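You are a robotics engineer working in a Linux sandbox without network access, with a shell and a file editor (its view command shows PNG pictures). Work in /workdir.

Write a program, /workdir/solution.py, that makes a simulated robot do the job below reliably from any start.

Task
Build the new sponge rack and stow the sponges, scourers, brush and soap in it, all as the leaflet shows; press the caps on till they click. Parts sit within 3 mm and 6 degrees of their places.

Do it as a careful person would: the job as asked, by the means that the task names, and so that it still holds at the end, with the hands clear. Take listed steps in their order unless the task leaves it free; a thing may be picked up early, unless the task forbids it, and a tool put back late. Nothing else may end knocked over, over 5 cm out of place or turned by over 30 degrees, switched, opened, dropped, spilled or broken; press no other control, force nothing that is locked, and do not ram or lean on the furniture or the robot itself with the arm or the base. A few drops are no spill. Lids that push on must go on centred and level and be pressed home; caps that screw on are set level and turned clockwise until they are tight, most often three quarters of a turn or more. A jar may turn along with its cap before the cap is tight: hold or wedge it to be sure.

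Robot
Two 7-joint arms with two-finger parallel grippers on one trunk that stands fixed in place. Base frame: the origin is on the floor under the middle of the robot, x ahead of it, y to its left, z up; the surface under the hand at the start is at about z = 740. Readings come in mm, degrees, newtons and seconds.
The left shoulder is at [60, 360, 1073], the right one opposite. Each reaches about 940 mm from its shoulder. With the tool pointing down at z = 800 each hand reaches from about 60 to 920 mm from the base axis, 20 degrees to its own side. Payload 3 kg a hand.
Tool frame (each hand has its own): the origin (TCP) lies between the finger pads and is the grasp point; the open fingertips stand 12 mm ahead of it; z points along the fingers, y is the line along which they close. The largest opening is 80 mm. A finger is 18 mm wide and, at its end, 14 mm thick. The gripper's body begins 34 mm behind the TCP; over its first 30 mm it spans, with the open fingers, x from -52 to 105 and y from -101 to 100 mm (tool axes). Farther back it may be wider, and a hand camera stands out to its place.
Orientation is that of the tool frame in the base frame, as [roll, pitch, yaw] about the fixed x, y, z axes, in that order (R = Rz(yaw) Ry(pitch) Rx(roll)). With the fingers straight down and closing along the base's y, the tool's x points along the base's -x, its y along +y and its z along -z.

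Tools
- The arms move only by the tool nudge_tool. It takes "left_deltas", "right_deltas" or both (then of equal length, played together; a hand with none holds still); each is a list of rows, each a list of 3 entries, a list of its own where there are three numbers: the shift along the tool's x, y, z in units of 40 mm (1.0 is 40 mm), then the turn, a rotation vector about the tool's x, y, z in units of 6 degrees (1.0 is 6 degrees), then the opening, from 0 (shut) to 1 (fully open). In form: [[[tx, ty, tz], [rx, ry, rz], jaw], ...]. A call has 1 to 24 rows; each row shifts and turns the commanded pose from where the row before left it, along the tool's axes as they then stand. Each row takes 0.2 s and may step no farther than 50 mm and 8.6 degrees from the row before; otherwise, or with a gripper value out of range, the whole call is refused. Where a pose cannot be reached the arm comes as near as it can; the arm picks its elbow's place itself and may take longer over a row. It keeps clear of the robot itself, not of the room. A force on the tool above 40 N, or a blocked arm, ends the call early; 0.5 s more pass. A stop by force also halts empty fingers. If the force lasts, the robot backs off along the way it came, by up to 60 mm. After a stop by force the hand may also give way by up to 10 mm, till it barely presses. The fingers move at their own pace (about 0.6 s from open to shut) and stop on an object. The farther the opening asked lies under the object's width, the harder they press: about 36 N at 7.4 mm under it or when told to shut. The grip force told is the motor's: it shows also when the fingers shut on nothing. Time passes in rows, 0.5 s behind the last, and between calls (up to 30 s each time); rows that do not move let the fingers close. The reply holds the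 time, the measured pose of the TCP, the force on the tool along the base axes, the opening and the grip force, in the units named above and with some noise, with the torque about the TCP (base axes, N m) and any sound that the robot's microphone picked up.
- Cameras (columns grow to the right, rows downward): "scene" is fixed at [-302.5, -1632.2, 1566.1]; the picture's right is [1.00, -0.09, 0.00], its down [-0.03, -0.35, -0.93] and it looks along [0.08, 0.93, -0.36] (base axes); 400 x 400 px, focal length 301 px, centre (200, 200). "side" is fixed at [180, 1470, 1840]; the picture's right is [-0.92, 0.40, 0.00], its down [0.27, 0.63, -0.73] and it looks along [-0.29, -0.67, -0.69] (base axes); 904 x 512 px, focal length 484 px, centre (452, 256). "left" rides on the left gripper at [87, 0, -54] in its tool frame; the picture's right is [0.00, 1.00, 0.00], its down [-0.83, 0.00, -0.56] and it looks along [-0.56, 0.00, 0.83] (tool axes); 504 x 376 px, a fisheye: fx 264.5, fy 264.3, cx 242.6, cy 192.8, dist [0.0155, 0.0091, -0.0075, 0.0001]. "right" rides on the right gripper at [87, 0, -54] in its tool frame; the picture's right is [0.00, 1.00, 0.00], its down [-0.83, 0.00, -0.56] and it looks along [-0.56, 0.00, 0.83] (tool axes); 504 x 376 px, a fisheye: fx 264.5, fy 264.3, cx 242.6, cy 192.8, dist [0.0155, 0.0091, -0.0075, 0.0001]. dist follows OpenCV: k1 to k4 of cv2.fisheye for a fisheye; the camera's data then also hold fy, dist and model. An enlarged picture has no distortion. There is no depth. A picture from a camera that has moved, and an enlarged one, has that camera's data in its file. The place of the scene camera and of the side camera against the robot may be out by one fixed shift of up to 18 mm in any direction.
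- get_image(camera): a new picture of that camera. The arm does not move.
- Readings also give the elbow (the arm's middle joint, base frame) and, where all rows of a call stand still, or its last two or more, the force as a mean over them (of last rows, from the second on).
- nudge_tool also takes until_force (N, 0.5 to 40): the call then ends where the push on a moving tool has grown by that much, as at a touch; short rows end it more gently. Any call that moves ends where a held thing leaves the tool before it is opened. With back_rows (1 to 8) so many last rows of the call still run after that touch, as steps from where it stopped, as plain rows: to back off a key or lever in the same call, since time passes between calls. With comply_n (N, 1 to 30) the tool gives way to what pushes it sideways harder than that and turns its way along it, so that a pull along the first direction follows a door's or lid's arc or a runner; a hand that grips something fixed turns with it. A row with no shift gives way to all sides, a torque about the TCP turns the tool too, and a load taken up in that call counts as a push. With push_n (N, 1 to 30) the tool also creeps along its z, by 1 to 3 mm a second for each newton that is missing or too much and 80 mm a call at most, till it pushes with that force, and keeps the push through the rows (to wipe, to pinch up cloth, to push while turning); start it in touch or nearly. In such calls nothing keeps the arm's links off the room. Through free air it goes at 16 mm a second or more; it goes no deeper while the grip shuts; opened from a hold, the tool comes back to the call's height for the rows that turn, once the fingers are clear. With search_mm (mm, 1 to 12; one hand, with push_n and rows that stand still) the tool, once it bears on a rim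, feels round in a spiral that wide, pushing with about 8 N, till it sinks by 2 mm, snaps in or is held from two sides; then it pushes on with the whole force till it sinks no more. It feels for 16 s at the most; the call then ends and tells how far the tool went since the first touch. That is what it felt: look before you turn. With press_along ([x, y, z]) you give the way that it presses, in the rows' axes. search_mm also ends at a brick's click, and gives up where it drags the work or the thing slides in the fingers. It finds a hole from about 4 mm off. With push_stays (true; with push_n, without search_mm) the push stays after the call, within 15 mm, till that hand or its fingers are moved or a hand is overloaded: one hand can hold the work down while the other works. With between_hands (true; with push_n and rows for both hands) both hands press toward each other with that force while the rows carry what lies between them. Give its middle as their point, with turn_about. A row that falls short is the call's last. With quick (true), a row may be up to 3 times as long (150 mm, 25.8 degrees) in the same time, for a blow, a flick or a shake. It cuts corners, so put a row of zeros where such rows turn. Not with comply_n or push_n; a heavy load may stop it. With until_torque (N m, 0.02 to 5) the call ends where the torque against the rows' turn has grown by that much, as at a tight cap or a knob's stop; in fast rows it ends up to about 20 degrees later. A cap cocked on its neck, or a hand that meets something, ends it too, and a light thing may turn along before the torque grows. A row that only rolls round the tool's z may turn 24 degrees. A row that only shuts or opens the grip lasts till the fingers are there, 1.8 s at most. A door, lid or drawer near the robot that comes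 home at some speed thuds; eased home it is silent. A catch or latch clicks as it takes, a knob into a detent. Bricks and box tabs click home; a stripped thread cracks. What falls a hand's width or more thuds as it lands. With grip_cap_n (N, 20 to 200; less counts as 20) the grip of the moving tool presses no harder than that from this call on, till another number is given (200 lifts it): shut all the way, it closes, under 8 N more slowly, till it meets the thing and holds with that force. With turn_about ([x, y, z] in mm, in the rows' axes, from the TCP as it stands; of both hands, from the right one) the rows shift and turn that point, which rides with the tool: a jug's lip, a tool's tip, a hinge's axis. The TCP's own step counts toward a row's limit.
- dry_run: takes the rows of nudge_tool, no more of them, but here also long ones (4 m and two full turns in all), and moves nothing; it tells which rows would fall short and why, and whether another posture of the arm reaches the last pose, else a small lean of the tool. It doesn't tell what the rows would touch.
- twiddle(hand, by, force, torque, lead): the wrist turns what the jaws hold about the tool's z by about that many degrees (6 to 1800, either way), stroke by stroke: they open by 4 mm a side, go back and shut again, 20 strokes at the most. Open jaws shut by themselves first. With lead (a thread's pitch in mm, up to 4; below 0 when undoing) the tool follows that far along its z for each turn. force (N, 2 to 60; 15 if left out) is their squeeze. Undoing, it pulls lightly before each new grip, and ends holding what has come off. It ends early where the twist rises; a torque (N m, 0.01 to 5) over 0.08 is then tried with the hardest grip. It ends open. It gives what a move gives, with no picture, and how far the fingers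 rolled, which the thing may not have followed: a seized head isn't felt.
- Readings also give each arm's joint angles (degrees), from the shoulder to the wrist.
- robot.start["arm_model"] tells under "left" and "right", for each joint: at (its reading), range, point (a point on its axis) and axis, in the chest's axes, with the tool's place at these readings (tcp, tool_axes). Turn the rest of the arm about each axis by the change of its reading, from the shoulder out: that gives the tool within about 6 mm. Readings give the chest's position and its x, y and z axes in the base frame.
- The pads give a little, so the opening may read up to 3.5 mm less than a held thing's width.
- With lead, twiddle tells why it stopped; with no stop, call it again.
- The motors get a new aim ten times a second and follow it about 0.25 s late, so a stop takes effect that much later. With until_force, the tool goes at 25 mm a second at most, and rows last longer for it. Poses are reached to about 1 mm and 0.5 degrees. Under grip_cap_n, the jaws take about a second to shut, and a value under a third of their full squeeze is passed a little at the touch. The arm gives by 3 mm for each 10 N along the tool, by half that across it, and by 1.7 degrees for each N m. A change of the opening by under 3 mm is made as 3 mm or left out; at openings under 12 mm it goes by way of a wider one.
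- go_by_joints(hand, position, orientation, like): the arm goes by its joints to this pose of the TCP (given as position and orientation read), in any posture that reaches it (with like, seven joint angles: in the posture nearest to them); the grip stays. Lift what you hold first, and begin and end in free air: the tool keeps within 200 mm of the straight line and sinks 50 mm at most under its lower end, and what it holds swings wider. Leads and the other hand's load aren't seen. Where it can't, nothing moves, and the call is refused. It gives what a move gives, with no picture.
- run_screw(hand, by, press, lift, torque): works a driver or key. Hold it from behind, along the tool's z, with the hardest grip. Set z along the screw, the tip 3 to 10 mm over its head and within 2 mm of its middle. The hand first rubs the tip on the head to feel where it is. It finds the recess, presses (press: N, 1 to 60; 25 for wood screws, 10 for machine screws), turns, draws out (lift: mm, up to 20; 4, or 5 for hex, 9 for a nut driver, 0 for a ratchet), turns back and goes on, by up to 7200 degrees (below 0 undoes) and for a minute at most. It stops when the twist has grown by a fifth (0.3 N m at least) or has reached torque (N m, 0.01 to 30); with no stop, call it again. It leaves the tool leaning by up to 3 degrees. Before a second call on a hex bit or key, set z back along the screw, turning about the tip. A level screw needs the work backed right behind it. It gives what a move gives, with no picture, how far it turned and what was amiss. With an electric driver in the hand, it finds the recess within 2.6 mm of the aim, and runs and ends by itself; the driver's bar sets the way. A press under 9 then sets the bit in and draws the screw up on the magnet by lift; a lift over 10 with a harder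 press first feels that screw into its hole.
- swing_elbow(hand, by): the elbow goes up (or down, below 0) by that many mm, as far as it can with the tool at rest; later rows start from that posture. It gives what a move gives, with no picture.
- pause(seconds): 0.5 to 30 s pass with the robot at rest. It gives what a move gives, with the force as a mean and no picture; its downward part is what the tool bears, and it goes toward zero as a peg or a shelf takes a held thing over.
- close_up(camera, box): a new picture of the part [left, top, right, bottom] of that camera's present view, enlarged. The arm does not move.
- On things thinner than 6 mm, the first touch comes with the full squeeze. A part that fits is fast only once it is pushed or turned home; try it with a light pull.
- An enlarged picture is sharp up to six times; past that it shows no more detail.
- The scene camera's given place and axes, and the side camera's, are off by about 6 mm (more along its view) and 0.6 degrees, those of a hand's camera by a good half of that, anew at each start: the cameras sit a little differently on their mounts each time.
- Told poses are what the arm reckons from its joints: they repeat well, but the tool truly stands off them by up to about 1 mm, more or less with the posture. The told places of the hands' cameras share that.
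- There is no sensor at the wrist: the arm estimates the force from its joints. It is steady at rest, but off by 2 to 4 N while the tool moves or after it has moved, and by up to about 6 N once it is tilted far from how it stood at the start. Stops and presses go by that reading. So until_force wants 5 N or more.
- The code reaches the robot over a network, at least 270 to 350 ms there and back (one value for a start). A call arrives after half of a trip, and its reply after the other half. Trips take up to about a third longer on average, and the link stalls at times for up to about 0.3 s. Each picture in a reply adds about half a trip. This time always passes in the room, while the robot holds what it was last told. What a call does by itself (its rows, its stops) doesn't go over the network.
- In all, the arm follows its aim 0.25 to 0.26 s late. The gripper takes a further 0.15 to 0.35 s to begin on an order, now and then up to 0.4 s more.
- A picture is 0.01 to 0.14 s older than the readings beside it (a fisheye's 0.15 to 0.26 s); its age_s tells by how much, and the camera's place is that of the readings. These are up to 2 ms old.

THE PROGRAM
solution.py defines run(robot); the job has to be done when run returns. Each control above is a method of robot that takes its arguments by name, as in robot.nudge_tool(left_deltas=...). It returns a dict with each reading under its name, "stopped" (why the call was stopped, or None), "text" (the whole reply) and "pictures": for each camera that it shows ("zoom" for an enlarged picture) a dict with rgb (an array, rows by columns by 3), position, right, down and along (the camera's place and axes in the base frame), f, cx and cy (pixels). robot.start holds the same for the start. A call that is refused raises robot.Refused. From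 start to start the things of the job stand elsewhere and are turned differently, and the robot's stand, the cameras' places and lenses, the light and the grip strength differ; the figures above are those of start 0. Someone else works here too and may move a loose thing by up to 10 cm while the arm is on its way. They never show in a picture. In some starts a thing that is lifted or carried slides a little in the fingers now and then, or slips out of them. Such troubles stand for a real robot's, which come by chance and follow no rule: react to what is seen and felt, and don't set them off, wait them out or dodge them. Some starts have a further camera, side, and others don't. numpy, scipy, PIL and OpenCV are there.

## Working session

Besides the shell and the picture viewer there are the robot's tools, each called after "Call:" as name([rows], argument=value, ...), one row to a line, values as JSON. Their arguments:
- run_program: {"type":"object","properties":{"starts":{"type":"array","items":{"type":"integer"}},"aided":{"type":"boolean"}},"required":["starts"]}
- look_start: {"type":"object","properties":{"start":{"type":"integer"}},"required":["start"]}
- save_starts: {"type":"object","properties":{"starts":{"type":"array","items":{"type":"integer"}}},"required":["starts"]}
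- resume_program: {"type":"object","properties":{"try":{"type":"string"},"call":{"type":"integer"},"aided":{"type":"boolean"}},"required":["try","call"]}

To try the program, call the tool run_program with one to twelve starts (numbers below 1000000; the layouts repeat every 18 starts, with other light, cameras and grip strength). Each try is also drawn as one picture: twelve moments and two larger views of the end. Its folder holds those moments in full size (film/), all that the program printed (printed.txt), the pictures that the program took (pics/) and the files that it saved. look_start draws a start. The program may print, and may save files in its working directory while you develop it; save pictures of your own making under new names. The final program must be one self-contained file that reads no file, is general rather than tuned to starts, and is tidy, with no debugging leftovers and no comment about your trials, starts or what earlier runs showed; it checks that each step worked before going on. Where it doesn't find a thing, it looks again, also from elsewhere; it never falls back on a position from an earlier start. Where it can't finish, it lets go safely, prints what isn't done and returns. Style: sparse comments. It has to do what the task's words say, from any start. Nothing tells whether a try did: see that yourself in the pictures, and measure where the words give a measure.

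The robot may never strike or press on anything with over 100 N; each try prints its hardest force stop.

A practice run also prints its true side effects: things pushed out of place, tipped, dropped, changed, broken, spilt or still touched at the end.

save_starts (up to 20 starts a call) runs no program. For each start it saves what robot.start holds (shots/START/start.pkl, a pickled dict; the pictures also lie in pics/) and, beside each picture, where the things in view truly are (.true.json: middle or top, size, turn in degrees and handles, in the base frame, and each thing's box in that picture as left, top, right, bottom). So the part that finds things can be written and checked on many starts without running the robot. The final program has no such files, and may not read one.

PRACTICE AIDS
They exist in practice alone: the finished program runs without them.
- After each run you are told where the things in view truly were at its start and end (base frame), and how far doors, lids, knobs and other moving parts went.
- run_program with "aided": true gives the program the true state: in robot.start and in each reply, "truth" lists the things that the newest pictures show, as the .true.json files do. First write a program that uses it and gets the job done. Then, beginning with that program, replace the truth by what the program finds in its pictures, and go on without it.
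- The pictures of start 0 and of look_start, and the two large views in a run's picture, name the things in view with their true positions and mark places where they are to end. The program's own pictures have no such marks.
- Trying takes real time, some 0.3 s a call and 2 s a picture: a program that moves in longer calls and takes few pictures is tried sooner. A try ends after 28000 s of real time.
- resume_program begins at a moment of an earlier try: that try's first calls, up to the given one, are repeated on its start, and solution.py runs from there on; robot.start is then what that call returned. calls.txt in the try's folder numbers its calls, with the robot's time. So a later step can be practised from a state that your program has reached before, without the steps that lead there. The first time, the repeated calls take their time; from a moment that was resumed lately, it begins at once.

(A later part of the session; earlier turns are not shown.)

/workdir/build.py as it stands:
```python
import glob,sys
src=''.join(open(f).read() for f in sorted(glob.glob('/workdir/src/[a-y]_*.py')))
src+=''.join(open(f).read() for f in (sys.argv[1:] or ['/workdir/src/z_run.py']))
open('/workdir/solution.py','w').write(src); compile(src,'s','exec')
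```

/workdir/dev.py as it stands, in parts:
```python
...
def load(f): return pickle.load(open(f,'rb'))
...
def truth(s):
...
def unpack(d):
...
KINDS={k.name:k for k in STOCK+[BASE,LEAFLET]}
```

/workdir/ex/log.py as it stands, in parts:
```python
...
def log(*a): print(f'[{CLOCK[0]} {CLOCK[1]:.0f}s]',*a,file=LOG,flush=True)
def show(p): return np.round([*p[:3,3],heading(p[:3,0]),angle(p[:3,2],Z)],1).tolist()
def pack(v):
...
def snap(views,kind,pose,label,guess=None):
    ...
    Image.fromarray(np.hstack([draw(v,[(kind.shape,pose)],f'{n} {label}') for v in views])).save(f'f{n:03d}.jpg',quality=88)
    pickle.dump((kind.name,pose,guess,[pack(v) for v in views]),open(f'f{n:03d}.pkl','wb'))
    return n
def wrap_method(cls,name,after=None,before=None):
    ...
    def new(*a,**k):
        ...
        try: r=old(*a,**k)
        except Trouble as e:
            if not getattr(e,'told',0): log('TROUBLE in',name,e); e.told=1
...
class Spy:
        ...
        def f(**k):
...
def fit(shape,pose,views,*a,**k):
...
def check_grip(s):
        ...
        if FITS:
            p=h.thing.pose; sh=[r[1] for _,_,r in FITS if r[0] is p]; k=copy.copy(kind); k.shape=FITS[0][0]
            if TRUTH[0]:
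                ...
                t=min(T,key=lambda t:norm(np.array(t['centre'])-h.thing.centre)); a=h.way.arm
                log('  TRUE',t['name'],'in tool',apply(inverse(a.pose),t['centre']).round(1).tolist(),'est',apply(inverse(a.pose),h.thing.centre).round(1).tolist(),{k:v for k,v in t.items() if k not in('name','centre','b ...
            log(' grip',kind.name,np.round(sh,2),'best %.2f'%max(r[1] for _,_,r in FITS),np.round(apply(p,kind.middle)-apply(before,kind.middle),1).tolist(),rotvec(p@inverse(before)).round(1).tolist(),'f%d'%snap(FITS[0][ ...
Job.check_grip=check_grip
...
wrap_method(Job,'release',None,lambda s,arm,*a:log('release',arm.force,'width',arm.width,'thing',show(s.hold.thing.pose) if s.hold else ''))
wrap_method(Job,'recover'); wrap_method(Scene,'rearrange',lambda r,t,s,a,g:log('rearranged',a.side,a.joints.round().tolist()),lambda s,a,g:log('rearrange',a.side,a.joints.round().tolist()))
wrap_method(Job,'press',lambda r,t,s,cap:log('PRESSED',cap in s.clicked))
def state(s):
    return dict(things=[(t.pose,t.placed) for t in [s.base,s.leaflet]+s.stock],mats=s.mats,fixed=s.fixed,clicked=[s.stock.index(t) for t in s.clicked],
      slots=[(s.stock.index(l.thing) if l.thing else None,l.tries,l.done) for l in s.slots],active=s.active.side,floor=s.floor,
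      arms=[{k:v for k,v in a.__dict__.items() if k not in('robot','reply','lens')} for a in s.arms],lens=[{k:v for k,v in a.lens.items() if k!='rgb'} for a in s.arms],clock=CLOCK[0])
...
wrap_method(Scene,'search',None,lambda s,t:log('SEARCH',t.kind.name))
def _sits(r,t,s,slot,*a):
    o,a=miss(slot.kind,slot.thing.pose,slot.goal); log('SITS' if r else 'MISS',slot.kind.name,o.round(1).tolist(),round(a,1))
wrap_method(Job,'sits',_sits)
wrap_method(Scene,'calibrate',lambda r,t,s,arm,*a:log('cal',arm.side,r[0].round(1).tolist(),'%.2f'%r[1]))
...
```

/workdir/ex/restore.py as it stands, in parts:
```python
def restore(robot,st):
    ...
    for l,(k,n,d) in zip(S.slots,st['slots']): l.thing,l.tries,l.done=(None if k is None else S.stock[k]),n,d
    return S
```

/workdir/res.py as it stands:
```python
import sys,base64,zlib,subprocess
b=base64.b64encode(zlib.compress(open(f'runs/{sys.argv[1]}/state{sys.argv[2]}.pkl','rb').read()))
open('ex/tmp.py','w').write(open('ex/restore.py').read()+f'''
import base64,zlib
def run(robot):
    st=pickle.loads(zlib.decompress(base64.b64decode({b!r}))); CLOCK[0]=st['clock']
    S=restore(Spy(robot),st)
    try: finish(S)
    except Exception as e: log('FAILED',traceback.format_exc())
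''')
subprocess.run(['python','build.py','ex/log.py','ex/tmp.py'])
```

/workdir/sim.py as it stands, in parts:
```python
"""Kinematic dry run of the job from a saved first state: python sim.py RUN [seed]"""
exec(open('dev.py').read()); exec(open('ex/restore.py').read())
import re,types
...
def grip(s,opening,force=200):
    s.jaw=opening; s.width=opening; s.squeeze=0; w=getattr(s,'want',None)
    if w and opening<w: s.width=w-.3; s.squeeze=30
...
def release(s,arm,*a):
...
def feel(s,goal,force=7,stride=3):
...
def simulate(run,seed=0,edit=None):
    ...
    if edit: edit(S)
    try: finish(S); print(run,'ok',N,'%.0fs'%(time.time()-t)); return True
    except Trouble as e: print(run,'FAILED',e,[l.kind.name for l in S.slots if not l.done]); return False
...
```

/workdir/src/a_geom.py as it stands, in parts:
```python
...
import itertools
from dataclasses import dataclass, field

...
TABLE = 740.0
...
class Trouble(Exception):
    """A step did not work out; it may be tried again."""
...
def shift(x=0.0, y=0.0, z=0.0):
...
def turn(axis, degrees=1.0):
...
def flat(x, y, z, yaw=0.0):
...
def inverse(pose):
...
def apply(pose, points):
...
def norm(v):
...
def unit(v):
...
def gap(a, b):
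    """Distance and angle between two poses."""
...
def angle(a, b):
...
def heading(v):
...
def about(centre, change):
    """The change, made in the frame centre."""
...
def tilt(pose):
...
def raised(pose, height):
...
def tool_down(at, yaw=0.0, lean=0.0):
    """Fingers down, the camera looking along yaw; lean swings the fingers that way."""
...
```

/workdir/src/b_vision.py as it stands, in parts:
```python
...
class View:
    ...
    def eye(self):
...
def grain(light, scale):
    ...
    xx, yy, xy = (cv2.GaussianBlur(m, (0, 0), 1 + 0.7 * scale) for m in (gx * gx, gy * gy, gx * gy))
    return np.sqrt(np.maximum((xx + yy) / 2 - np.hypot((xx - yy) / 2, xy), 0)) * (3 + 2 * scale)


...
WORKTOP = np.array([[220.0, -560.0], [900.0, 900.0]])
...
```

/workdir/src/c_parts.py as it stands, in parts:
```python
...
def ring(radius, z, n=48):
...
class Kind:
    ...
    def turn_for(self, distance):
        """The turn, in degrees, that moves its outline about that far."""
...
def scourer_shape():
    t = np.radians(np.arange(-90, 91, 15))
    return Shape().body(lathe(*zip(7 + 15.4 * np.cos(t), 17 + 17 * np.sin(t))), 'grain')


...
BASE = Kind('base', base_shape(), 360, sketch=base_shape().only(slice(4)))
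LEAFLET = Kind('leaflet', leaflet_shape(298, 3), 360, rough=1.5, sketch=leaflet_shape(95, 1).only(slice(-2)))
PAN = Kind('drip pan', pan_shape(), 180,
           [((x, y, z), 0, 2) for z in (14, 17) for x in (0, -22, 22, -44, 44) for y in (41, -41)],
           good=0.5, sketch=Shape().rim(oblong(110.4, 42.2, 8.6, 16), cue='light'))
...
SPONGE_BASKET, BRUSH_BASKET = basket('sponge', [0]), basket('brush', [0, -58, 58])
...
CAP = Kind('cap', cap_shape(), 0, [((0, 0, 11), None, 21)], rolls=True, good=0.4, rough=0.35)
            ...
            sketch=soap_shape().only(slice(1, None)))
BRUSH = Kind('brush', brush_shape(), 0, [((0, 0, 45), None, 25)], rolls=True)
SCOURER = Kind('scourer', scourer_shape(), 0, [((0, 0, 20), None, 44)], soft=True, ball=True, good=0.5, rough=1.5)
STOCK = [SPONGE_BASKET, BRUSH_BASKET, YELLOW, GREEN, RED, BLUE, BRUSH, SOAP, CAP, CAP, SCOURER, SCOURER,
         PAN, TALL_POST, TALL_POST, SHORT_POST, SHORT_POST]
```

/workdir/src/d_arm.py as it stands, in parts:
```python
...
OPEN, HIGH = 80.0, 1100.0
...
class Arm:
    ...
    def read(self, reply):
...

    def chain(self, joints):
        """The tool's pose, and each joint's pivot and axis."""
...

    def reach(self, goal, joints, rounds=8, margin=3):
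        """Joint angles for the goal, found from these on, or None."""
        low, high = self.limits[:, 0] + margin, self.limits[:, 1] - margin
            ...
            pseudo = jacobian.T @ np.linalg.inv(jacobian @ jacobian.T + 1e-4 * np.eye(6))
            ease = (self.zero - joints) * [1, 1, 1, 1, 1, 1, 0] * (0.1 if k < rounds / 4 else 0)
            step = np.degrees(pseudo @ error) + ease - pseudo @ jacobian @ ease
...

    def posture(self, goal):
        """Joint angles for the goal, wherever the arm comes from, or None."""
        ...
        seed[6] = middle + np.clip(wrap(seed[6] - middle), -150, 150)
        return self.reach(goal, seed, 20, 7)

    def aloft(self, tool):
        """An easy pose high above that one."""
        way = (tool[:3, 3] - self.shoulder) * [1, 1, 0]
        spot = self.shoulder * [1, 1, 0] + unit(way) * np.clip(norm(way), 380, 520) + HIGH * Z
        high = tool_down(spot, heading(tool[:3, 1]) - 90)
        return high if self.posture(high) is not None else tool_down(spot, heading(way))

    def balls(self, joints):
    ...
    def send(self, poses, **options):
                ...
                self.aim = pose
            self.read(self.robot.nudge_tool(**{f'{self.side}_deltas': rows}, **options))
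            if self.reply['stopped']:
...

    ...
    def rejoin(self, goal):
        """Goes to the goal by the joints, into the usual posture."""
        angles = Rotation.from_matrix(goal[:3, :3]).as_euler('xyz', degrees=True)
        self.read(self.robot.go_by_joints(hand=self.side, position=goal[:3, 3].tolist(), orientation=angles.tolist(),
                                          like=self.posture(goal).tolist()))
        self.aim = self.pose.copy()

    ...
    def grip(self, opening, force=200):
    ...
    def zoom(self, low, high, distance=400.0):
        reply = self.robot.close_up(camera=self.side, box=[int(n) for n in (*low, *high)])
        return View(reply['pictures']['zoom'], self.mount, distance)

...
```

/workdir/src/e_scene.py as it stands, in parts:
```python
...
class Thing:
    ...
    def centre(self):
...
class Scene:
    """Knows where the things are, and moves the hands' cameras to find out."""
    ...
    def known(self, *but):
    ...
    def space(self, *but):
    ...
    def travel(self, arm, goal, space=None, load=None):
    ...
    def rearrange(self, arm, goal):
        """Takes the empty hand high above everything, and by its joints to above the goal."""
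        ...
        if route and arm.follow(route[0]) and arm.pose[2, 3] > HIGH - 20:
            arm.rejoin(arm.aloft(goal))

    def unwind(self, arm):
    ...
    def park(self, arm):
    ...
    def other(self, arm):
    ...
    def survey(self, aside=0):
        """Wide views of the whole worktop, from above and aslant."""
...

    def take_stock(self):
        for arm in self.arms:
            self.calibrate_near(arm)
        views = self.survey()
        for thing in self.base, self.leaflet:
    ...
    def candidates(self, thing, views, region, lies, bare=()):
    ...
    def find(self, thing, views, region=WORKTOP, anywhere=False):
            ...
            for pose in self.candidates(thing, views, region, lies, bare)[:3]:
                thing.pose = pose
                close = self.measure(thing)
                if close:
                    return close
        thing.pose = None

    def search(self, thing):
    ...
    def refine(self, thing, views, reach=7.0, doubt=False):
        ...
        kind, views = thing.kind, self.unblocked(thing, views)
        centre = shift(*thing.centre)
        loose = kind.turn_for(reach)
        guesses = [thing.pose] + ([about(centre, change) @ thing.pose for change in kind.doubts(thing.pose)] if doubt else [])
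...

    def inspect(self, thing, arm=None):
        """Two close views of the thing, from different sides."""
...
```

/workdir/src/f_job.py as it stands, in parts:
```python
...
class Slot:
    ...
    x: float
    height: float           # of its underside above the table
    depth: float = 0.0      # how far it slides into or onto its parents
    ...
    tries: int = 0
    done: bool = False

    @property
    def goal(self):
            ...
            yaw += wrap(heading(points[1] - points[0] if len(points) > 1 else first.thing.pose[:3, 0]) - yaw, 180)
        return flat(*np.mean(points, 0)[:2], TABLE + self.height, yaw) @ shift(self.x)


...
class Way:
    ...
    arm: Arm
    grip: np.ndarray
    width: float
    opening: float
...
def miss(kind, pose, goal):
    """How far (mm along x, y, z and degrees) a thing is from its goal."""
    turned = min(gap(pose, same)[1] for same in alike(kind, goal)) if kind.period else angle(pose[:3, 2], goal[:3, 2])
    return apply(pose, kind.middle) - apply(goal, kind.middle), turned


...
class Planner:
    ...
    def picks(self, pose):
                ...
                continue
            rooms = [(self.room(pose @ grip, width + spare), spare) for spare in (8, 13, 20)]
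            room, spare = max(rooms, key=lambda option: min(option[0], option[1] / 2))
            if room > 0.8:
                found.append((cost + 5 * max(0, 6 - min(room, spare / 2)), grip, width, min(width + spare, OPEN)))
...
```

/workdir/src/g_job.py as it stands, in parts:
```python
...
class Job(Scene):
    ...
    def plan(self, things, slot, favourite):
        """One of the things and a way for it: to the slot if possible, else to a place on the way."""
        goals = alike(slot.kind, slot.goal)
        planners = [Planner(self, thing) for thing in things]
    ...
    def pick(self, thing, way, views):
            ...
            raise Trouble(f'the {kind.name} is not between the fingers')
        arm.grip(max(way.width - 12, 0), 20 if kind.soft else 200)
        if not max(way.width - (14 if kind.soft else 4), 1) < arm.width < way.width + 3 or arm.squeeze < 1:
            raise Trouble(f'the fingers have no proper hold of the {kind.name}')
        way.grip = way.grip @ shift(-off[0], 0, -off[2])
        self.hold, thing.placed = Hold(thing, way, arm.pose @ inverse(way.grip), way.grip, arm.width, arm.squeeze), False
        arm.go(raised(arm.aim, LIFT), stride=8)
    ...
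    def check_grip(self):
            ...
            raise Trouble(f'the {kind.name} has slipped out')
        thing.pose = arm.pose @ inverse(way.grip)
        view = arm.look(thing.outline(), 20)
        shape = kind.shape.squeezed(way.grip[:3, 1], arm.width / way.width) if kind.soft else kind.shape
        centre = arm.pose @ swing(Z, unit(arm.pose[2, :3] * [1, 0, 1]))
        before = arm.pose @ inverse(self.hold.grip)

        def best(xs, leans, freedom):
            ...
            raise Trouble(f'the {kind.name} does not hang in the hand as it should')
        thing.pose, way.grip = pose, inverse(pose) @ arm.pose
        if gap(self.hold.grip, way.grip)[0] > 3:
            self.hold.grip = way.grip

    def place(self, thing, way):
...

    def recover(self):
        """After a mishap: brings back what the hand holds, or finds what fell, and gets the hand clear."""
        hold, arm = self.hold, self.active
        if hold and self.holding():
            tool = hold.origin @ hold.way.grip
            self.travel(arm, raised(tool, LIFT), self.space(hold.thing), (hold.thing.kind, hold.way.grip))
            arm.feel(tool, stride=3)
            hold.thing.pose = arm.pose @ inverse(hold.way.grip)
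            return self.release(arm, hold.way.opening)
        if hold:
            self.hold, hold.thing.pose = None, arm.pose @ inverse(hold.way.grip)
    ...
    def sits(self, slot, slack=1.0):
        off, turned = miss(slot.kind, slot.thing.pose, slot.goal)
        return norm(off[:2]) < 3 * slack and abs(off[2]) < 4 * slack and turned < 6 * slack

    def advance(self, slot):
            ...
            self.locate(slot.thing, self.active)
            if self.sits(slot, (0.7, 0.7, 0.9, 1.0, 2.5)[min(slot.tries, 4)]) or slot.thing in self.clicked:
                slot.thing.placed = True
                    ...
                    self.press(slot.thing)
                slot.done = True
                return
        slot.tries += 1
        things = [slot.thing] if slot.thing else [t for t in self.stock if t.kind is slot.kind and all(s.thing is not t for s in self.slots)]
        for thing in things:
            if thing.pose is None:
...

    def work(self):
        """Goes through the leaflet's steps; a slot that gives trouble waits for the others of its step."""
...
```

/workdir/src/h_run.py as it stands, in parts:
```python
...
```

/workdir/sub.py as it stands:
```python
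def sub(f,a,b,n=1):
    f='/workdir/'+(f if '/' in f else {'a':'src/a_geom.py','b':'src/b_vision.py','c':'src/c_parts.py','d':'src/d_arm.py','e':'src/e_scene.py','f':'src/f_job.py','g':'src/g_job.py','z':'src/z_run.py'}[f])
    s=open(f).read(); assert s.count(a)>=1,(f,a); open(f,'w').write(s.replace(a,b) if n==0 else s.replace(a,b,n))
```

View /workdir/v/a.png

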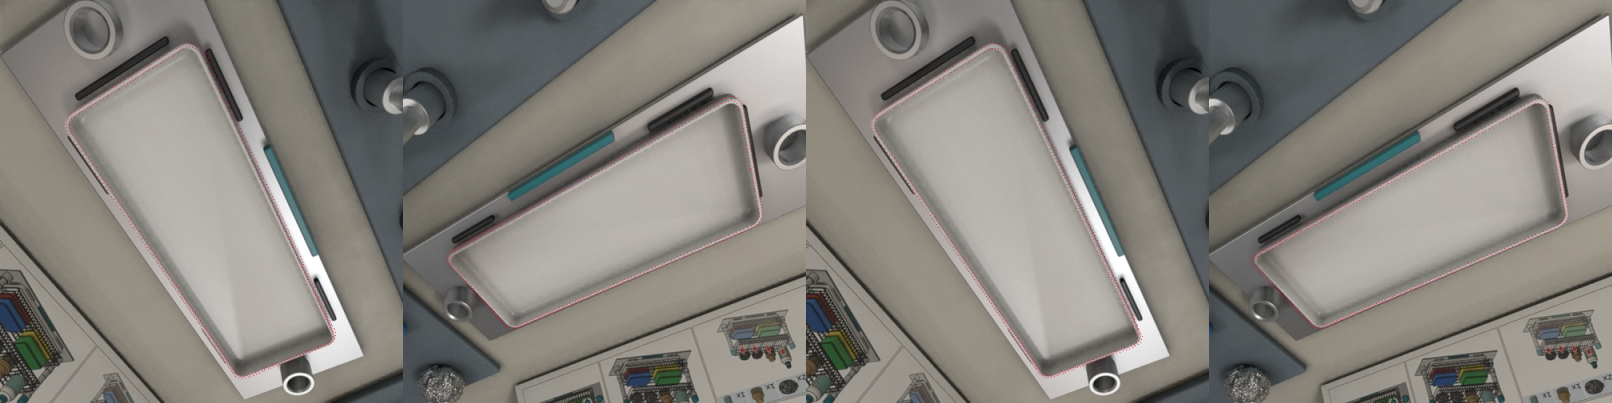

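```bash
cd /workdir && cp -r src /tmp/src017 && cat > p.py <<'E'
from sub import sub
# arm model
sub('d','''    def reach(self, goal, joints, rounds=8, margin=3):
        """Joint angles for the goal, found from these on, or None."""''','''    def reach(self, goal, joints, rounds=8, margin=3, eased=0):
        """Joint angles for the goal, by the least motion from these, or None."""''')
sub('d','(0.1 if k < rounds / 4 else 0)','(0.1 if k < eased else 0)')
sub('d','self.reach(goal, seed, 20, 7)','self.reach(goal, seed, 20, 7, 5)')
sub('d','''        spot = self.shoulder * [1, 1, 0] + unit(way) * np.clip(norm(way), 380, 520) + HIGH * Z
        high = tool_down(spot, heading(tool[:3, 1]) - 90)
        return high if self.posture(high) is not None else tool_down(spot, heading(way))
''','''        spot = self.shoulder * [1, 1, 0] + unit(way) * np.clip(norm(way), 380, 520) + HIGH * Z
        return tool_down(spot, heading(tool[:3, 1]) - 90)
''')
sub('d','"""An easy pose high above that one."""','"""A pose high above that one, at an easy reach."""')
sub('e','''            arm.rejoin(arm.aloft(goal))
''','''            high = arm.aloft(goal)
            arm.rejoin(high if arm.posture(high) is not None else tool_down(high[:3, 3]))
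''')
# scourer, brush
sub('b','''    return np.sqrt(np.maximum((xx + yy) / 2 - np.hypot((xx - yy) / 2, xy), 0)) * (3 + 2 * scale)''',
 '''    return np.minimum(np.sqrt(np.maximum((xx + yy) / 2 - np.hypot((xx - yy) / 2, xy), 0)) * (3 + 2 * scale), 0.8)''')
sub('c','zip(7 + 15.4 * np.cos(t), 17 + 17 * np.sin(t))','zip(7 + 16.8 * np.cos(t), 15.8 + 18.4 * np.sin(t))')
sub('c',"[((0, 0, 45), None, 25)]","[((0, 0, 48.5), None, 25)]")
# refine
old=open('src/e_scene.py').read()
a=old.index("        centre = shift(*thing.centre)\n        loose"); b=old.index("    def inspect(")
sub('e',old[a:b],'''
        def best(guesses, near, leaning):
            spread = [near] * 3 + [kind.turn_for(near) * leaning] * 2 + [kind.turn_for(near)]
            return max((fit(kind.shape, guess, views, shift(*apply(guess, kind.middle)), spread, near, kind.rough)
                        for guess in guesses), key=lambda found: found[1])

        def hops(pose):
            return [pose] + [pose @ shift(*way) for way in ring(1.8, 0, 4)[:4] if kind in (PAN, SPONGE_BASKET, BRUSH_BASKET)]

        def levelled(pose):
            change = turn(unit(np.cross(Z, pose[:3, 2])), 90 * round(tilt(pose) / 90) - tilt(pose))
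            return about(shift(*apply(pose, kind.middle)), change) @ pose

        near = min(4 * kind.rough, reach)
        doubts = [about(shift(*thing.centre), change) @ thing.pose for change in kind.doubts(thing.pose) if doubt]
        pose, _ = best([thing.pose] + doubts, reach, True)
        pose, share = best([thing.pose] + hops(pose), near, True)
        askew = gap(pose, levelled(pose))[1] / np.degrees(kind.rough / kind.size)
        if askew < 16:
            level = best([levelled(thing.pose)] + hops(levelled(pose)), near, False)
            if level[1] > (0.7 if askew < 2 else 0.9 if askew < 8 else 1) * share:
                return level
        return pose, share

''')
# slots
sub('f','''    done: bool = False
''','''    done: bool = False
    allowance: np.ndarray = field(default_factory=lambda: np.eye(4))
''')
sub('f','''    height: float           # of its underside above the table''','''    height: float           # of its underside above the base's''')
sub('f','''        return flat(*np.mean(points, 0)[:2], TABLE + self.height, yaw) @ shift(self.x)
''','''        return flat(*np.mean(points, 0)[:2], first.goal[2, 3] - first.height + self.height, yaw) @ shift(self.x)
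''')
sub('f','''    """How far (mm along x, y, z and degrees) a thing is from its goal."""
    turned = min(gap(pose, same)[1] for same in alike(kind, goal)) if kind.period else angle(pose[:3, 2], goal[:3, 2])
    return apply(pose, kind.middle) - apply(goal, kind.middle), turned
''','''    """How a thing misses its goal: sideways, by its highest corner, and in degrees."""
    turned = min(gap(pose, same)[1] for same in alike(kind, goal)) if kind.period else angle(pose[:3, 2], goal[:3, 2])
    high = abs(apply(pose, kind.hull) - apply(goal, kind.hull))[:, 2].max()
    return (apply(pose, kind.middle) - apply(goal, kind.middle)) * [1, 1, 0], high, turned
''')
sub('f','for spare in (8, 13, 20)]','for spare in (4, 8, 13, 20)]')
sub('f','if room > 0.8:','if room > 0.5:')
sub('g','''        off, turned = miss(slot.kind, slot.thing.pose, slot.goal)
        return norm(off[:2]) < 3 * slack and abs(off[2]) < 4 * slack and turned < 6 * slack
''','''        aside, high, turned = miss(slot.kind, slot.thing.pose, slot.goal)
        return norm(aside) < 3 * slack and high < (5 if slot.kind.soft else 3.8) * slack and turned < 6 * slack
''')
sub('g','(0.7, 0.7, 0.9, 1.0, 2.5)[min(slot.tries, 4)]','(0.85, 0.85, 0.9, 1.0, 1.2, 2.5)[min(slot.tries, 5)]')
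sub('g','''                slot.done = True
                return
''','''                slot.done = True
                return
            aside = miss(slot.kind, slot.thing.pose, slot.goal)[0]
            slot.allowance = shift(*-0.35 * aside * (norm(aside) < 6 and not slot.depth))
''')
sub('g','goals = alike(slot.kind, slot.goal)','goals = alike(slot.kind, slot.allowance @ slot.goal)')
sub('g','''        arm.grip(max(way.width - 12, 0), 20 if kind.soft else 200)
''','''        for force in (20,) if kind.soft else (20, 200):
            arm.grip(max(way.width - 12, 0), force)
''')
sub('g','''        thing.pose, way.grip = pose, inverse(pose) @ arm.pose
        if gap(self.hold.grip, way.grip)[0] > 3:
            self.hold.grip = way.grip
''','''        if norm(apply(pose, kind.hull) - apply(before, kind.hull)).max() > 1.5 + 2 * kind.rough:
            thing.pose, way.grip = pose, inverse(pose) @ arm.pose
''')
sub('g',"        before = arm.pose @ inverse(self.hold.grip)\n","")
sub('g',"        thing.pose = arm.pose @ inverse(way.grip)\n        view","        thing.pose = before = arm.pose @ inverse(way.grip)\n        view")
sub('g','    grip: np.ndarray\n','')
sub('g','way.grip, arm.width, arm.squeeze), False','arm.width, arm.squeeze), False')
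L='ex/log.py'
sub(L,"o,a=miss(slot.kind,slot.thing.pose,slot.goal); log('SITS' if r else 'MISS',slot.kind.name,o.round(1).tolist(),round(a,1))","o,h,a=miss(slot.kind,slot.thing.pose,slot.goal); log('SITS' if r else 'MISS',slot.kind.name,o[:2].round(1).tolist(),round(h,1),round(a,1))")
sub(L,"pickle.dump((kind.name,pose,guess,[pack(v) for v in views]),open(f'f{n:03d}.pkl','wb'))","pickle.dump((kind.name,pose,guess,[pack(v) for v in views]),open(f'f{n:03d}.pkl','wb'))\n    if TRUTH[0]: pickle.dump(TRUTH[0],open(f't{n:03d}.pkl','wb'))")
sub(L,"p=h.thing.pose; sh=[r[1] for _,_,r in FITS if r[0] is p];","p=max((r for _,_,r in FITS),key=lambda r:r[1])[0]; sh=[r[1] for _,_,r in FITS if r[0] is h.thing.pose] or [FITS[0][2][1]]; p=FITS[0][2][0] if h.thing.pose is not None and gap(h.thing.pose,before)[0]<1e-6 else h.thing.pose;")
sub(L,"log(' grip',kind.name,","log(' grip' if gap(h.thing.pose,before)[0]<1e-6 else ' grip SLID',kind.name,")
sub(L,"""{k:v for k,v in t.items() if k not in('name','centre','box')})""","""t.get('yaw'),t.get('tilt'))""")
sub(L,"slots=[(s.stock.index","allow=[l.allowance for l in s.slots],slots=[(s.stock.index")
E
python p.py; cat > t13.py <<'E'
exec(open('err.py').read().split("if __name__")[0])
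S=Scene.__new__(Scene); S.unblocked=lambda t,v:v
from collections import defaultdict
R=defaultdict(list); t0=time.time(); n0=0
for r in sorted(glob.glob('runs/01[67]_start[0-3]')):
    s=int(r.split('start')[1]); T=truth(s)
    for sh,n in re.findall(r'refine .*\] (\d\.\d\d) .* f(\d+)',open(r+'/log.txt').read()):
        name,pose,guess,vs=load(f'{r}/f{int(n):03d}.pkl')
        if len(vs)!=2 or name=='cap' and 0: continue
        k=KINDS[name]; p,s2=S.refine(Thing(k,guess),[unpack(v) for v in vs],7.0,k.rolls and pose[2,3]<760); n0+=1
        c0,c1=apply(pose,k.middle),apply(p,k.middle); R[name].append((float(sh),s2))
        if (norm(c0-c1)>1.2 or abs(tilt(p)-tilt(pose))>1.5) and name!='scourer': print(r[5:],n,name,show(pose),sh,show(p),round(s2,2))
for k,v in R.items(): print(k,len(v),np.mean(v,0).round(2),np.min(v,0).round(2))
print((time.time()-t0)/n0)
E
python t13.py | sed 's/, /,/g'
```

```text
016_start0 36 base [568.2,144.4,738.4,-86.5,0.0] 0.47 [569.4,144.6,739.4,-86.3,0.0] 0.43
016_start1 36 base [525.7,100.8,738.8,-89.9,2.1] 0.52 [525.2,100.9,738.7,-89.9,0.0] 0.52
017_start0 3 green sponge [539.5,-219.5,748.2,88.9,0.0] 0.81 [539.3,-219.6,748.0,89.3,2.1] 0.86
017_start2 24 drip pan [574.9,144.1,747.1,-92.9,2.8] 0.63 [575.7,144.2,746.3,-92.6,0.0] 0.83
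017_start3 46 short post [569.2,128.0,745.3,-2.2,0.0] 0.63 [568.5,126.7,747.1,-3.0,0.0] 0.72
sponge basket 26 [0.6 0.6] [0.46 0.44]
brush basket 27 [0.68 0.63] [0.53 0.48]
yellow sponge 13 [0.85 0.85] [0.79 0.8 ]
green sponge 11 [0.86 0.86] [0.74 0.74]
red sponge 12 [0.91 0.91] [0.85 0.85]
blue sponge 11 [0.87 0.87] [0.81 0.81]
brush 10 [0.72 0.73] [0.65 0.68]
soap 12 [0.71 0.72] [0.58 0.58]
cap 20 [0.76 0.76] [0.52 0.52]
scourer 38 [0.81 0.9 ] [0.76 0.79]
drip pan 13 [0.88 0.9 ] [0.63 0.75]
tall post 30 [0.77 0.77] [0.68 0.68]
short post 39 [0.71 0.71] [0.54 0.54]
base 14 [0.51 0.49] [0.45 0.39]
0.27955275169317273
```

```bash
cd /workdir && rm src/h_run.py && cat > src/z_run.py <<'E'

def run(robot):
    job = Job(robot)
    for stage in job.finish, job.leave:
        try:
            stage()
        except Exception as reason:
            print(f'Cannot go on: {reason}')
    job.report()
E
cat > ex/e5.py <<'E'
_run=run
def run(robot): _run(Spy(robot)); log('END cpu %.0f'%time.process_time())
E
cat > p.py <<'E'
from sub import sub
sub('d','''    def chain(self''','''    def call(self, control, **arguments):
        try:
            return getattr(self.robot, control)(**arguments)
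        except self.robot.Refused as refusal:
            self.aim = self.pose.copy()
            raise Trouble(f'{control} was refused: {refusal}') from None

    def chain(self''')
sub('d',"self.robot.nudge_tool(**{","self.call('nudge_tool', **{")
sub('d','''self.read(self.robot.go_by_joints(hand=self.side, position=goal[:3, 3].tolist(), orientation=angles.tolist(),
                                          like=self.posture(goal).tolist()))''','''usual = self.posture(goal)
        self.read(self.call('go_by_joints', hand=self.side, position=goal[:3, 3].tolist(), orientation=angles.tolist(),
                            like=(self.zero if usual is None else usual).tolist()))''')
sub('d',"self.robot.close_up(camera","self.call('close_up', camera")
sub('e','''                thing.pose = pose
                close = self.measure(thing)
                if close:
                    return close
''','''                thing.pose = pose
                with suppress(Trouble):
                    close = self.measure(thing)
                    if close:
                        return close
''')
sub('a','from dataclasses','from contextlib import suppress\nfrom dataclasses')
sub('e','''    def take_stock(self):
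''','''    def take_stock(self):
        for thing in self.known():
            thing.pose = None
''')
sub('g','''    def work(self):''','''    def finish(self):
        for attempt in range(3):
            try:
                self.take_stock()
                break
            except Trouble as trouble:
                if attempt == 2:
                    raise
                print(f'{trouble}; looking again')
                self.rearrange(self.active, self.active.aim)
        self.work()
        self.doubt()
        self.work()

    def leave(self):
        """Puts down what a hand still holds and takes both hands away."""
        if self.hold:
            with suppress(Trouble):
                self.put_back()
        if self.hold:
            arm = self.active
            arm.feel(raised(arm.aim, TABLE - arm.aim[2, 3]), stride=5)
            self.release(arm, self.hold.way.opening)
        self.recover()
        for arm in sorted(self.arms, key=lambda arm: arm is not self.active):
            self.park(arm)

    def report(self):
        faults = [f'the {slot.kind.name} is not in the rack' if not slot.done else
                  'a cap has not clicked' if slot.kind is CAP and slot.thing not in self.clicked else
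                  None if self.sits(slot) else f'the {slot.kind.name} sits off its place' for slot in self.slots]
        print('Not done: ' + '; '.join(filter(None, faults)) if any(faults) else 'The rack is built and filled.')

    def work(self):''')
sub('g','''    def recover(self):
        """After a mishap: brings back what the hand holds, or finds what fell, and gets the hand clear."""
        hold, arm = self.hold, self.active
        if hold and self.holding():
            tool = hold.origin @ hold.way.grip
            self.travel(arm, raised(tool, LIFT), self.space(hold.thing), (hold.thing.kind, hold.way.grip))
            arm.feel(tool, stride=3)
            hold.thing.pose = arm.pose @ inverse(hold.way.grip)
            return self.release(arm, hold.way.opening)
''','''    def put_back(self):
        thing, way = self.hold.thing, self.hold.way
        tool = self.hold.origin @ way.grip
        self.travel(way.arm, raised(tool, LIFT), self.space(thing), (thing.kind, way.grip))
        way.arm.feel(tool, stride=3)
        thing.pose = way.arm.pose @ inverse(way.grip)
        self.release(way.arm, way.opening)

    def recover(self):
        """After a mishap: brings back what the hand holds, or finds what fell, and gets the hand clear."""
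        hold, arm = self.hold, self.active
        if hold and self.holding():
            return self.put_back()
''')
L='ex/log.py'
sub(L,"        except Trouble as e:","        except Exception as e:\n            if not isinstance(e,Trouble) and not getattr(e,'told',0): log('FAILED',traceback.format_exc())")
sub(L,"wrap_method(Job,'recover');","wrap_method(Job,'recover'); wrap_method(Job,'finish'); wrap_method(Job,'leave'); wrap_method(Scene,'measure');")
sub(L,"def _sits(r,t,s,slot,*a):\n","def _sits(r,t,s,slot,*a):\n    if not a: return\n")
sub('sim.py','finish(S)','S.work(); S.doubt(); S.work(); S.leave()')
sub('res.py','finish(S)','S.take_stock=lambda:0; S.finish(); S.leave(); S.report()')
sub('ex/restore.py',"    return S","    for l,a in zip(S.slots,st.get('allow',[])): l.allowance=a\n    return S")
E
python p.py; python sim.py '016*' '017*' 2>&1 | uniq -c; python build.py ex/log.py src/z_run.py ex/e5.py
```

```text
      1 Traceback (most recent call last):
      1   File "/workdir/sim.py", line 58, in <module>
      1     if glob.glob(r+'/state*'): simulate(r[5:])
      1                                ~~~~~~~~^^^^^^^
      1   File "/workdir/sim.py", line 52, in simulate
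      1     try: finish(S); print(run,'ok',N,'%.0fs'%(time.time()-t)); return True
      1          ^^^^^^
      1 NameError: name 'finish' is not defined
Traceback (most recent call last):
  File "/workdir/p.py", line 93, in <module>
    sub('sim.py','finish(S)','S.work(); S.doubt(); S.work(); S.leave()')
    ~~~^^^^^^^^^^^^^^^^^^^^^^^^^^^^^^^^^^^^^^^^^^^^^^^^^^^^^^^^^^^^^^^^^
  File "/workdir/sub.py", line 2, in sub
    f='/workdir/'+(f if '/' in f else {'a':'src/a_geom.py','b':'src/b_vision.py','c':'src/c_parts.py','d':'src/d_arm.py','e':'src/e_scene.py','f':'src/f_job.py','g':'src/g_job.py','z':'src/z_run.py'}[f])
                                      ~~~~~~~~~~~~~~~~~~~~~~~~~~~~~~~~~~~~~~~~~~~~~~~~~~~~~~~~~~~~~~~~~~~~~~~~~~~~~~~~~~~~~~~~~~~~~~~~~~~~~~~~~~~~~~~~~~~~~~~~~~~~~~~~~~~~~~~~~~~~~~~~~~~~~~~~~~~~~~~~~^^^
KeyError: 'sim.py'
```

```bash
cd /workdir && sed -i "s#(f if '/' in f else#(f if len(f)>1 else#" sub.py && tail -3 p.py > p2.py && sed -i '1i from sub import sub' p2.py && python p2.py && python sim.py '016*' '017*' 2>&1 | uniq -c; python build.py ex/log.py src/z_run.py ex/e5.py
```

```text
      9 the fingers have no proper hold of the drip pan; trying again
      1 016_start0 FAILED the drip pan will not go into its place ['drip pan', 'short post', 'short post', 'sponge basket', 'yellow sponge', 'red sponge', 'green sponge', 'blue sponge', 'tall post', 'tall post', 'brush basket', 'cap', 'cap', 'scourer', 'scourer', 'brush', 'soap']
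      9 the fingers have no proper hold of the drip pan; trying again
      1 016_start1 FAILED the drip pan will not go into its place ['drip pan', 'short post', 'short post', 'sponge basket', 'yellow sponge', 'red sponge', 'green sponge', 'blue sponge', 'tall post', 'tall post', 'brush basket', 'cap', 'cap', 'scourer', 'scourer', 'brush', 'soap']
      9 the fingers have no proper hold of the drip pan; trying again
      1 017_start2 FAILED the drip pan will not go into its place ['drip pan', 'short post', 'short post', 'sponge basket', 'yellow sponge', 'red sponge', 'green sponge', 'blue sponge', 'tall post', 'tall post', 'brush basket', 'cap', 'cap', 'scourer', 'scourer', 'brush', 'soap']
      9 the fingers have no proper hold of the drip pan; trying again
      1 017_start3 FAILED the drip pan will not go into its place ['drip pan', 'short post', 'short post', 'sponge basket', 'yellow sponge', 'red sponge', 'green sponge', 'blue sponge', 'tall post', 'tall post', 'brush basket', 'cap', 'cap', 'scourer', 'scourer', 'brush', 'soap']
```

```bash
cd /workdir && python - <<'E'
from sub import sub
sub('sim.py',"    s.jaw=opening; s.width=opening;","    if s.squeeze>5 and opening<s.width: return\n    s.jaw=opening; s.width=opening;")
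E
(python sim.py '016*' 2>&1 | uniq -c) & (python sim.py '017*' 2>&1 | uniq -c); wait; python build.py ex/log.py src/z_run.py ex/e5.py
```

```text
      1 017_start2 ok {'look': 152, 'call': 344, 'unw': 11} 56s
      1 017_start3 ok {'look': 152, 'call': 331, 'unw': 6} 53s
      1 016_start0 ok {'look': 152, 'call': 324, 'unw': 5} 58s
      1 016_start1 ok {'look': 152, 'call': 333, 'unw': 11} 55s
```

Call:
run_program(starts=[4,5,6,7,8,9,10,11,12,13,16,17], aided=true)

```text
start 4: the simulator could not run this start; take another

start 5: the simulator could not run this start; take another

start 6: the program did not end by itself; ended at 95 s after 79 calls; force stops 0; side effects: none; picture: runs/018_start6/film.png
truly, at the start (base frame, mm): rack base middle [523.0, 110.0, 753.0], turned -89.0 degrees; drip pan middle [327.0, 67.0, 758.0], turned -92.0 degrees; sponge basket middle [445.0, 355.0, 765.0], turned 3.0 degrees; brush basket middle [503.0, 543.0, 765.0], turned -28.0 degrees; short post middle [402.0, 154.0, 786.0], turned -87.0 degrees; tall post middle [399.0, 214.0, 804.0], turned -87.0 degrees; short post middle [406.0, 64.0, 786.0], turned -87.0 degrees; tall post middle [408.0, 4.0, 804.0], turned -87.0 degrees; yellow dish sponge middle [400.0, -150.0, 764.0], turned -87.0 degrees; green dish sponge middle [484.0, -323.0, 764.0], turned -115.0 degrees; red dish sponge middle [400.0, -270.0, 762.0], turned -88.0 degrees; blue dish sponge middle [490.0, -150.0, 761.0], turned -93.0 degrees; soap dispenser middle [668.0, -168.0, 791.0], turned 49.0 degrees; pot brush middle [270.0, -306.0, 772.0], turned 170.0 degrees; wire scourer middle [584.0, -156.0, 767.0], turned -54.0 degrees; wire scourer middle [663.0, -259.0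, 757.0], turned -38.0 degrees
truly, at the end (base frame, mm): rack base middle [523.0, 110.0, 753.0], turned -89.0 degrees; drip pan middle [327.0, 67.0, 758.0], turned -92.0 degrees; sponge basket middle [445.0, 355.0, 765.0], turned 3.0 degrees; brush basket middle [503.0, 543.0, 765.0], turned -28.0 degrees; short post middle [402.0, 154.0, 786.0], turned -87.0 degrees; tall post middle [399.0, 214.0, 804.0], turned -87.0 degrees; short post middle [406.0, 64.0, 786.0], turned -87.0 degrees; tall post middle [408.0, 4.0, 804.0], turned -87.0 degrees; yellow dish sponge middle [400.0, -150.0, 764.0], turned -87.0 degrees; green dish sponge middle [484.0, -323.0, 764.0], turned -115.0 degrees; red dish sponge middle [400.0, -270.0, 762.0], turned -88.0 degrees; blue dish sponge middle [490.0, -150.0, 761.0], turned -93.0 degrees; soap dispenser middle [668.0, -168.0, 791.0], turned 49.0 degrees; pot brush middle [270.0, -306.0, 772.0], turned 170.0 degrees; wire scourer middle [584.0, -156.0, 767.0], turned -54.0 degrees; wire scourer middle [663.0, -259.0, 757.0], turned -38.0 degrees

start 7: the simulator could not run this start; take another

start 8: the simulator could not run this start; take another

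start 9: the simulator could not run this start; take another

start 10: the simulator could not run this start; take another

start 11: the program ran to its end; ended at 0 s after 1 calls; force stops 0; side effects: none; picture: runs/018_start11/film.png
truly, at the start (base frame, mm): rack base middle [619.0, 209.0, 753.0], turned -85.0 degrees; drip pan middle [422.0, 210.0, 758.0], turned -92.0 degrees; sponge basket middle [540.0, 451.0, 765.0], turned 2.0 degrees; brush basket middle [473.0, 570.0, 765.0], turned -2.0 degrees; short post middle [497.0, 253.0, 786.0], turned -92.0 degrees; tall post middle [499.0, 313.0, 804.0], turned -92.0 degrees; short post middle [495.0, 163.0, 786.0], turned -92.0 degrees; tall post middle [493.0, 103.0, 804.0], turned -92.0 degrees; yellow dish sponge middle [677.0, -206.0, 764.0], turned -81.0 degrees; green dish sponge middle [590.0, -170.0, 764.0], turned -92.0 degrees; red dish sponge middle [500.0, -170.0, 762.0], turned -88.0 degrees; blue dish sponge middle [590.0, -50.0, 761.0], turned -93.0 degrees; soap dispenser middle [775.0, -122.0, 791.0], turned 77.0 degrees; pot brush middle [417.0, -266.0, 772.0], turned -174.0 degrees; wire scourer middle [677.0, -25.0, 767.0], turned -90.0 degrees; wire scourer middle [677.0, -110.0, 767.0], turned -90.0 degrees
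truly, at the end (base frame, mm): rack base middle [619.0, 209.0, 753.0], turned -85.0 degrees; drip pan middle [422.0, 210.0, 758.0], turned -92.0 degrees; sponge basket middle [540.0, 451.0, 765.0], turned 2.0 degrees; brush basket middle [473.0, 570.0, 765.0], turned -2.0 degrees; short post middle [497.0, 253.0, 786.0], turned -92.0 degrees; tall post middle [499.0, 313.0, 804.0], turned -92.0 degrees; short post middle [495.0, 163.0, 786.0], turned -92.0 degrees; tall post middle [493.0, 103.0, 804.0], turned -92.0 degrees; yellow dish sponge middle [677.0, -206.0, 764.0], turned -81.0 degrees; green dish sponge middle [590.0, -170.0, 764.0], turned -92.0 degrees; red dish sponge middle [500.0, -170.0, 762.0], turned -88.0 degrees; blue dish sponge middle [590.0, -50.0, 761.0], turned -93.0 degrees; soap dispenser middle [775.0, -122.0, 791.0], turned 77.0 degrees; pot brush middle [417.0, -266.0, 772.0], turned -174.0 degrees; wire scourer middle [677.0, -25.0, 767.0], turned -90.0 degrees; wire scourer middle [677.0, -110.0, 767.0], turned -90.0 degrees
nudge_tool was refused: 1.00125 is not a number from 0 to 1; looking again
Cannot go on: 'NoneType' object has no attribute 'aim'
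Cannot go on: 'NoneType' object has no attribute 'aim'
Not done: the drip pan is not in the rack; the short post is not in the rack; the short post is not in the rack; the sponge basket is not in the rack; the yellow sponge is not in the rack; the red sponge is not in the rack; the green sponge is not in the rack; the blue sponge is not in the rack; the tall post is not in the rack; the tall post is not in the rack; the brush basket is not in the rack; the cap is not in the rack; the cap is not in the rack; the scourer is not in the rack; the scourer is not in the rack; the brush is not in the rack; the soap is not in the rack

start 12: the simulator could not run this start; take another

start 13: the simulator could not run this start; take another

start 16: the simulator could not run this start; take another

start 17: the program ran to its end; ended at 1 s after 1 calls; force stops 0; side effects: none; picture: runs/018_start17/film.png
truly, at the start (base frame, mm): rack base middle [527.0, 107.0, 753.0], turned -92.0 degrees; drip pan middle [315.0, 101.0, 758.0], turned -90.0 degrees; sponge basket middle [433.0, 373.0, 765.0], turned 3.0 degrees; brush basket middle [449.0, 531.0, 765.0], turned -164.0 degrees; short post middle [389.0, 146.0, 786.0], turned -90.0 degrees; tall post middle [389.0, 206.0, 804.0], turned -90.0 degrees; short post middle [389.0, 56.0, 786.0], turned -90.0 degrees; tall post middle [389.0, -4.0, 804.0], turned -90.0 degrees; yellow dish sponge middle [402.0, -144.0, 764.0], turned -86.0 degrees; green dish sponge middle [498.0, -302.0, 764.0], turned -63.0 degrees; red dish sponge middle [404.0, -264.0, 762.0], turned -87.0 degrees; blue dish sponge middle [492.0, -143.0, 761.0], turned -92.0 degrees; soap dispenser middle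 [581.0, -292.0, 801.0], turned -89.0 degrees; pot brush middle [312.0, -272.0, 778.0], turned -79.0 degrees; wire scourer middle [583.0, -87.0, 767.0], turned 99.0 degrees; wire scourer middle [605.0, -197.0, 767.0], turned -80.0 degrees
truly, at the end (base frame, mm): rack base middle [527.0, 107.0, 753.0], turned -92.0 degrees; drip pan middle [315.0, 101.0, 758.0], turned -90.0 degrees; sponge basket middle [433.0, 373.0, 765.0], turned 3.0 degrees; brush basket middle [449.0, 531.0, 765.0], turned -164.0 degrees; short post middle [389.0, 146.0, 786.0], turned -90.0 degrees; tall post middle [389.0, 206.0, 804.0], turned -90.0 degrees; short post middle [389.0, 56.0, 786.0], turned -90.0 degrees; tall post middle [389.0, -4.0, 804.0], turned -90.0 degrees; yellow dish sponge middle [402.0, -144.0, 764.0], turned -86.0 degrees; green dish sponge middle [498.0, -302.0, 764.0], turned -63.0 degrees; red dish sponge middle [404.0, -264.0, 762.0], turned -87.0 degrees; blue dish sponge middle [492.0, -143.0, 761.0], turned -92.0 degrees; soap dispenser middle [581.0, -292.0, 801.0], turned -89.0 degrees; pot brush middle [312.0, -272.0, 778.0], turned -79.0 degrees; wire scourer middle [583.0, -87.0, 767.0], turned 99.0 degrees; wire scourer middle [605.0, -197.0, 767.0], turned -80.0 degrees
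nudge_tool was refused: 1.00125 is not a number from 0 to 1; looking again
Cannot go on: 'NoneType' object has no attribute 'aim'
Cannot go on: 'NoneType' object has no attribute 'aim'
Not done: the drip pan is not in the rack; the short post is not in the rack; the short post is not in the rack; the sponge basket is not in the rack; the yellow sponge is not in the rack; the red sponge is not in the rack; the green sponge is not in the rack; the blue sponge is not in the rack; the tall post is not in the rack; the tall post is not in the rack; the brush basket is not in the rack; the cap is not in the rack; the cap is not in the rack; the scourer is not in the rack; the scourer is not in the rack; the brush is not in the rack; the soap is not in the rack
```

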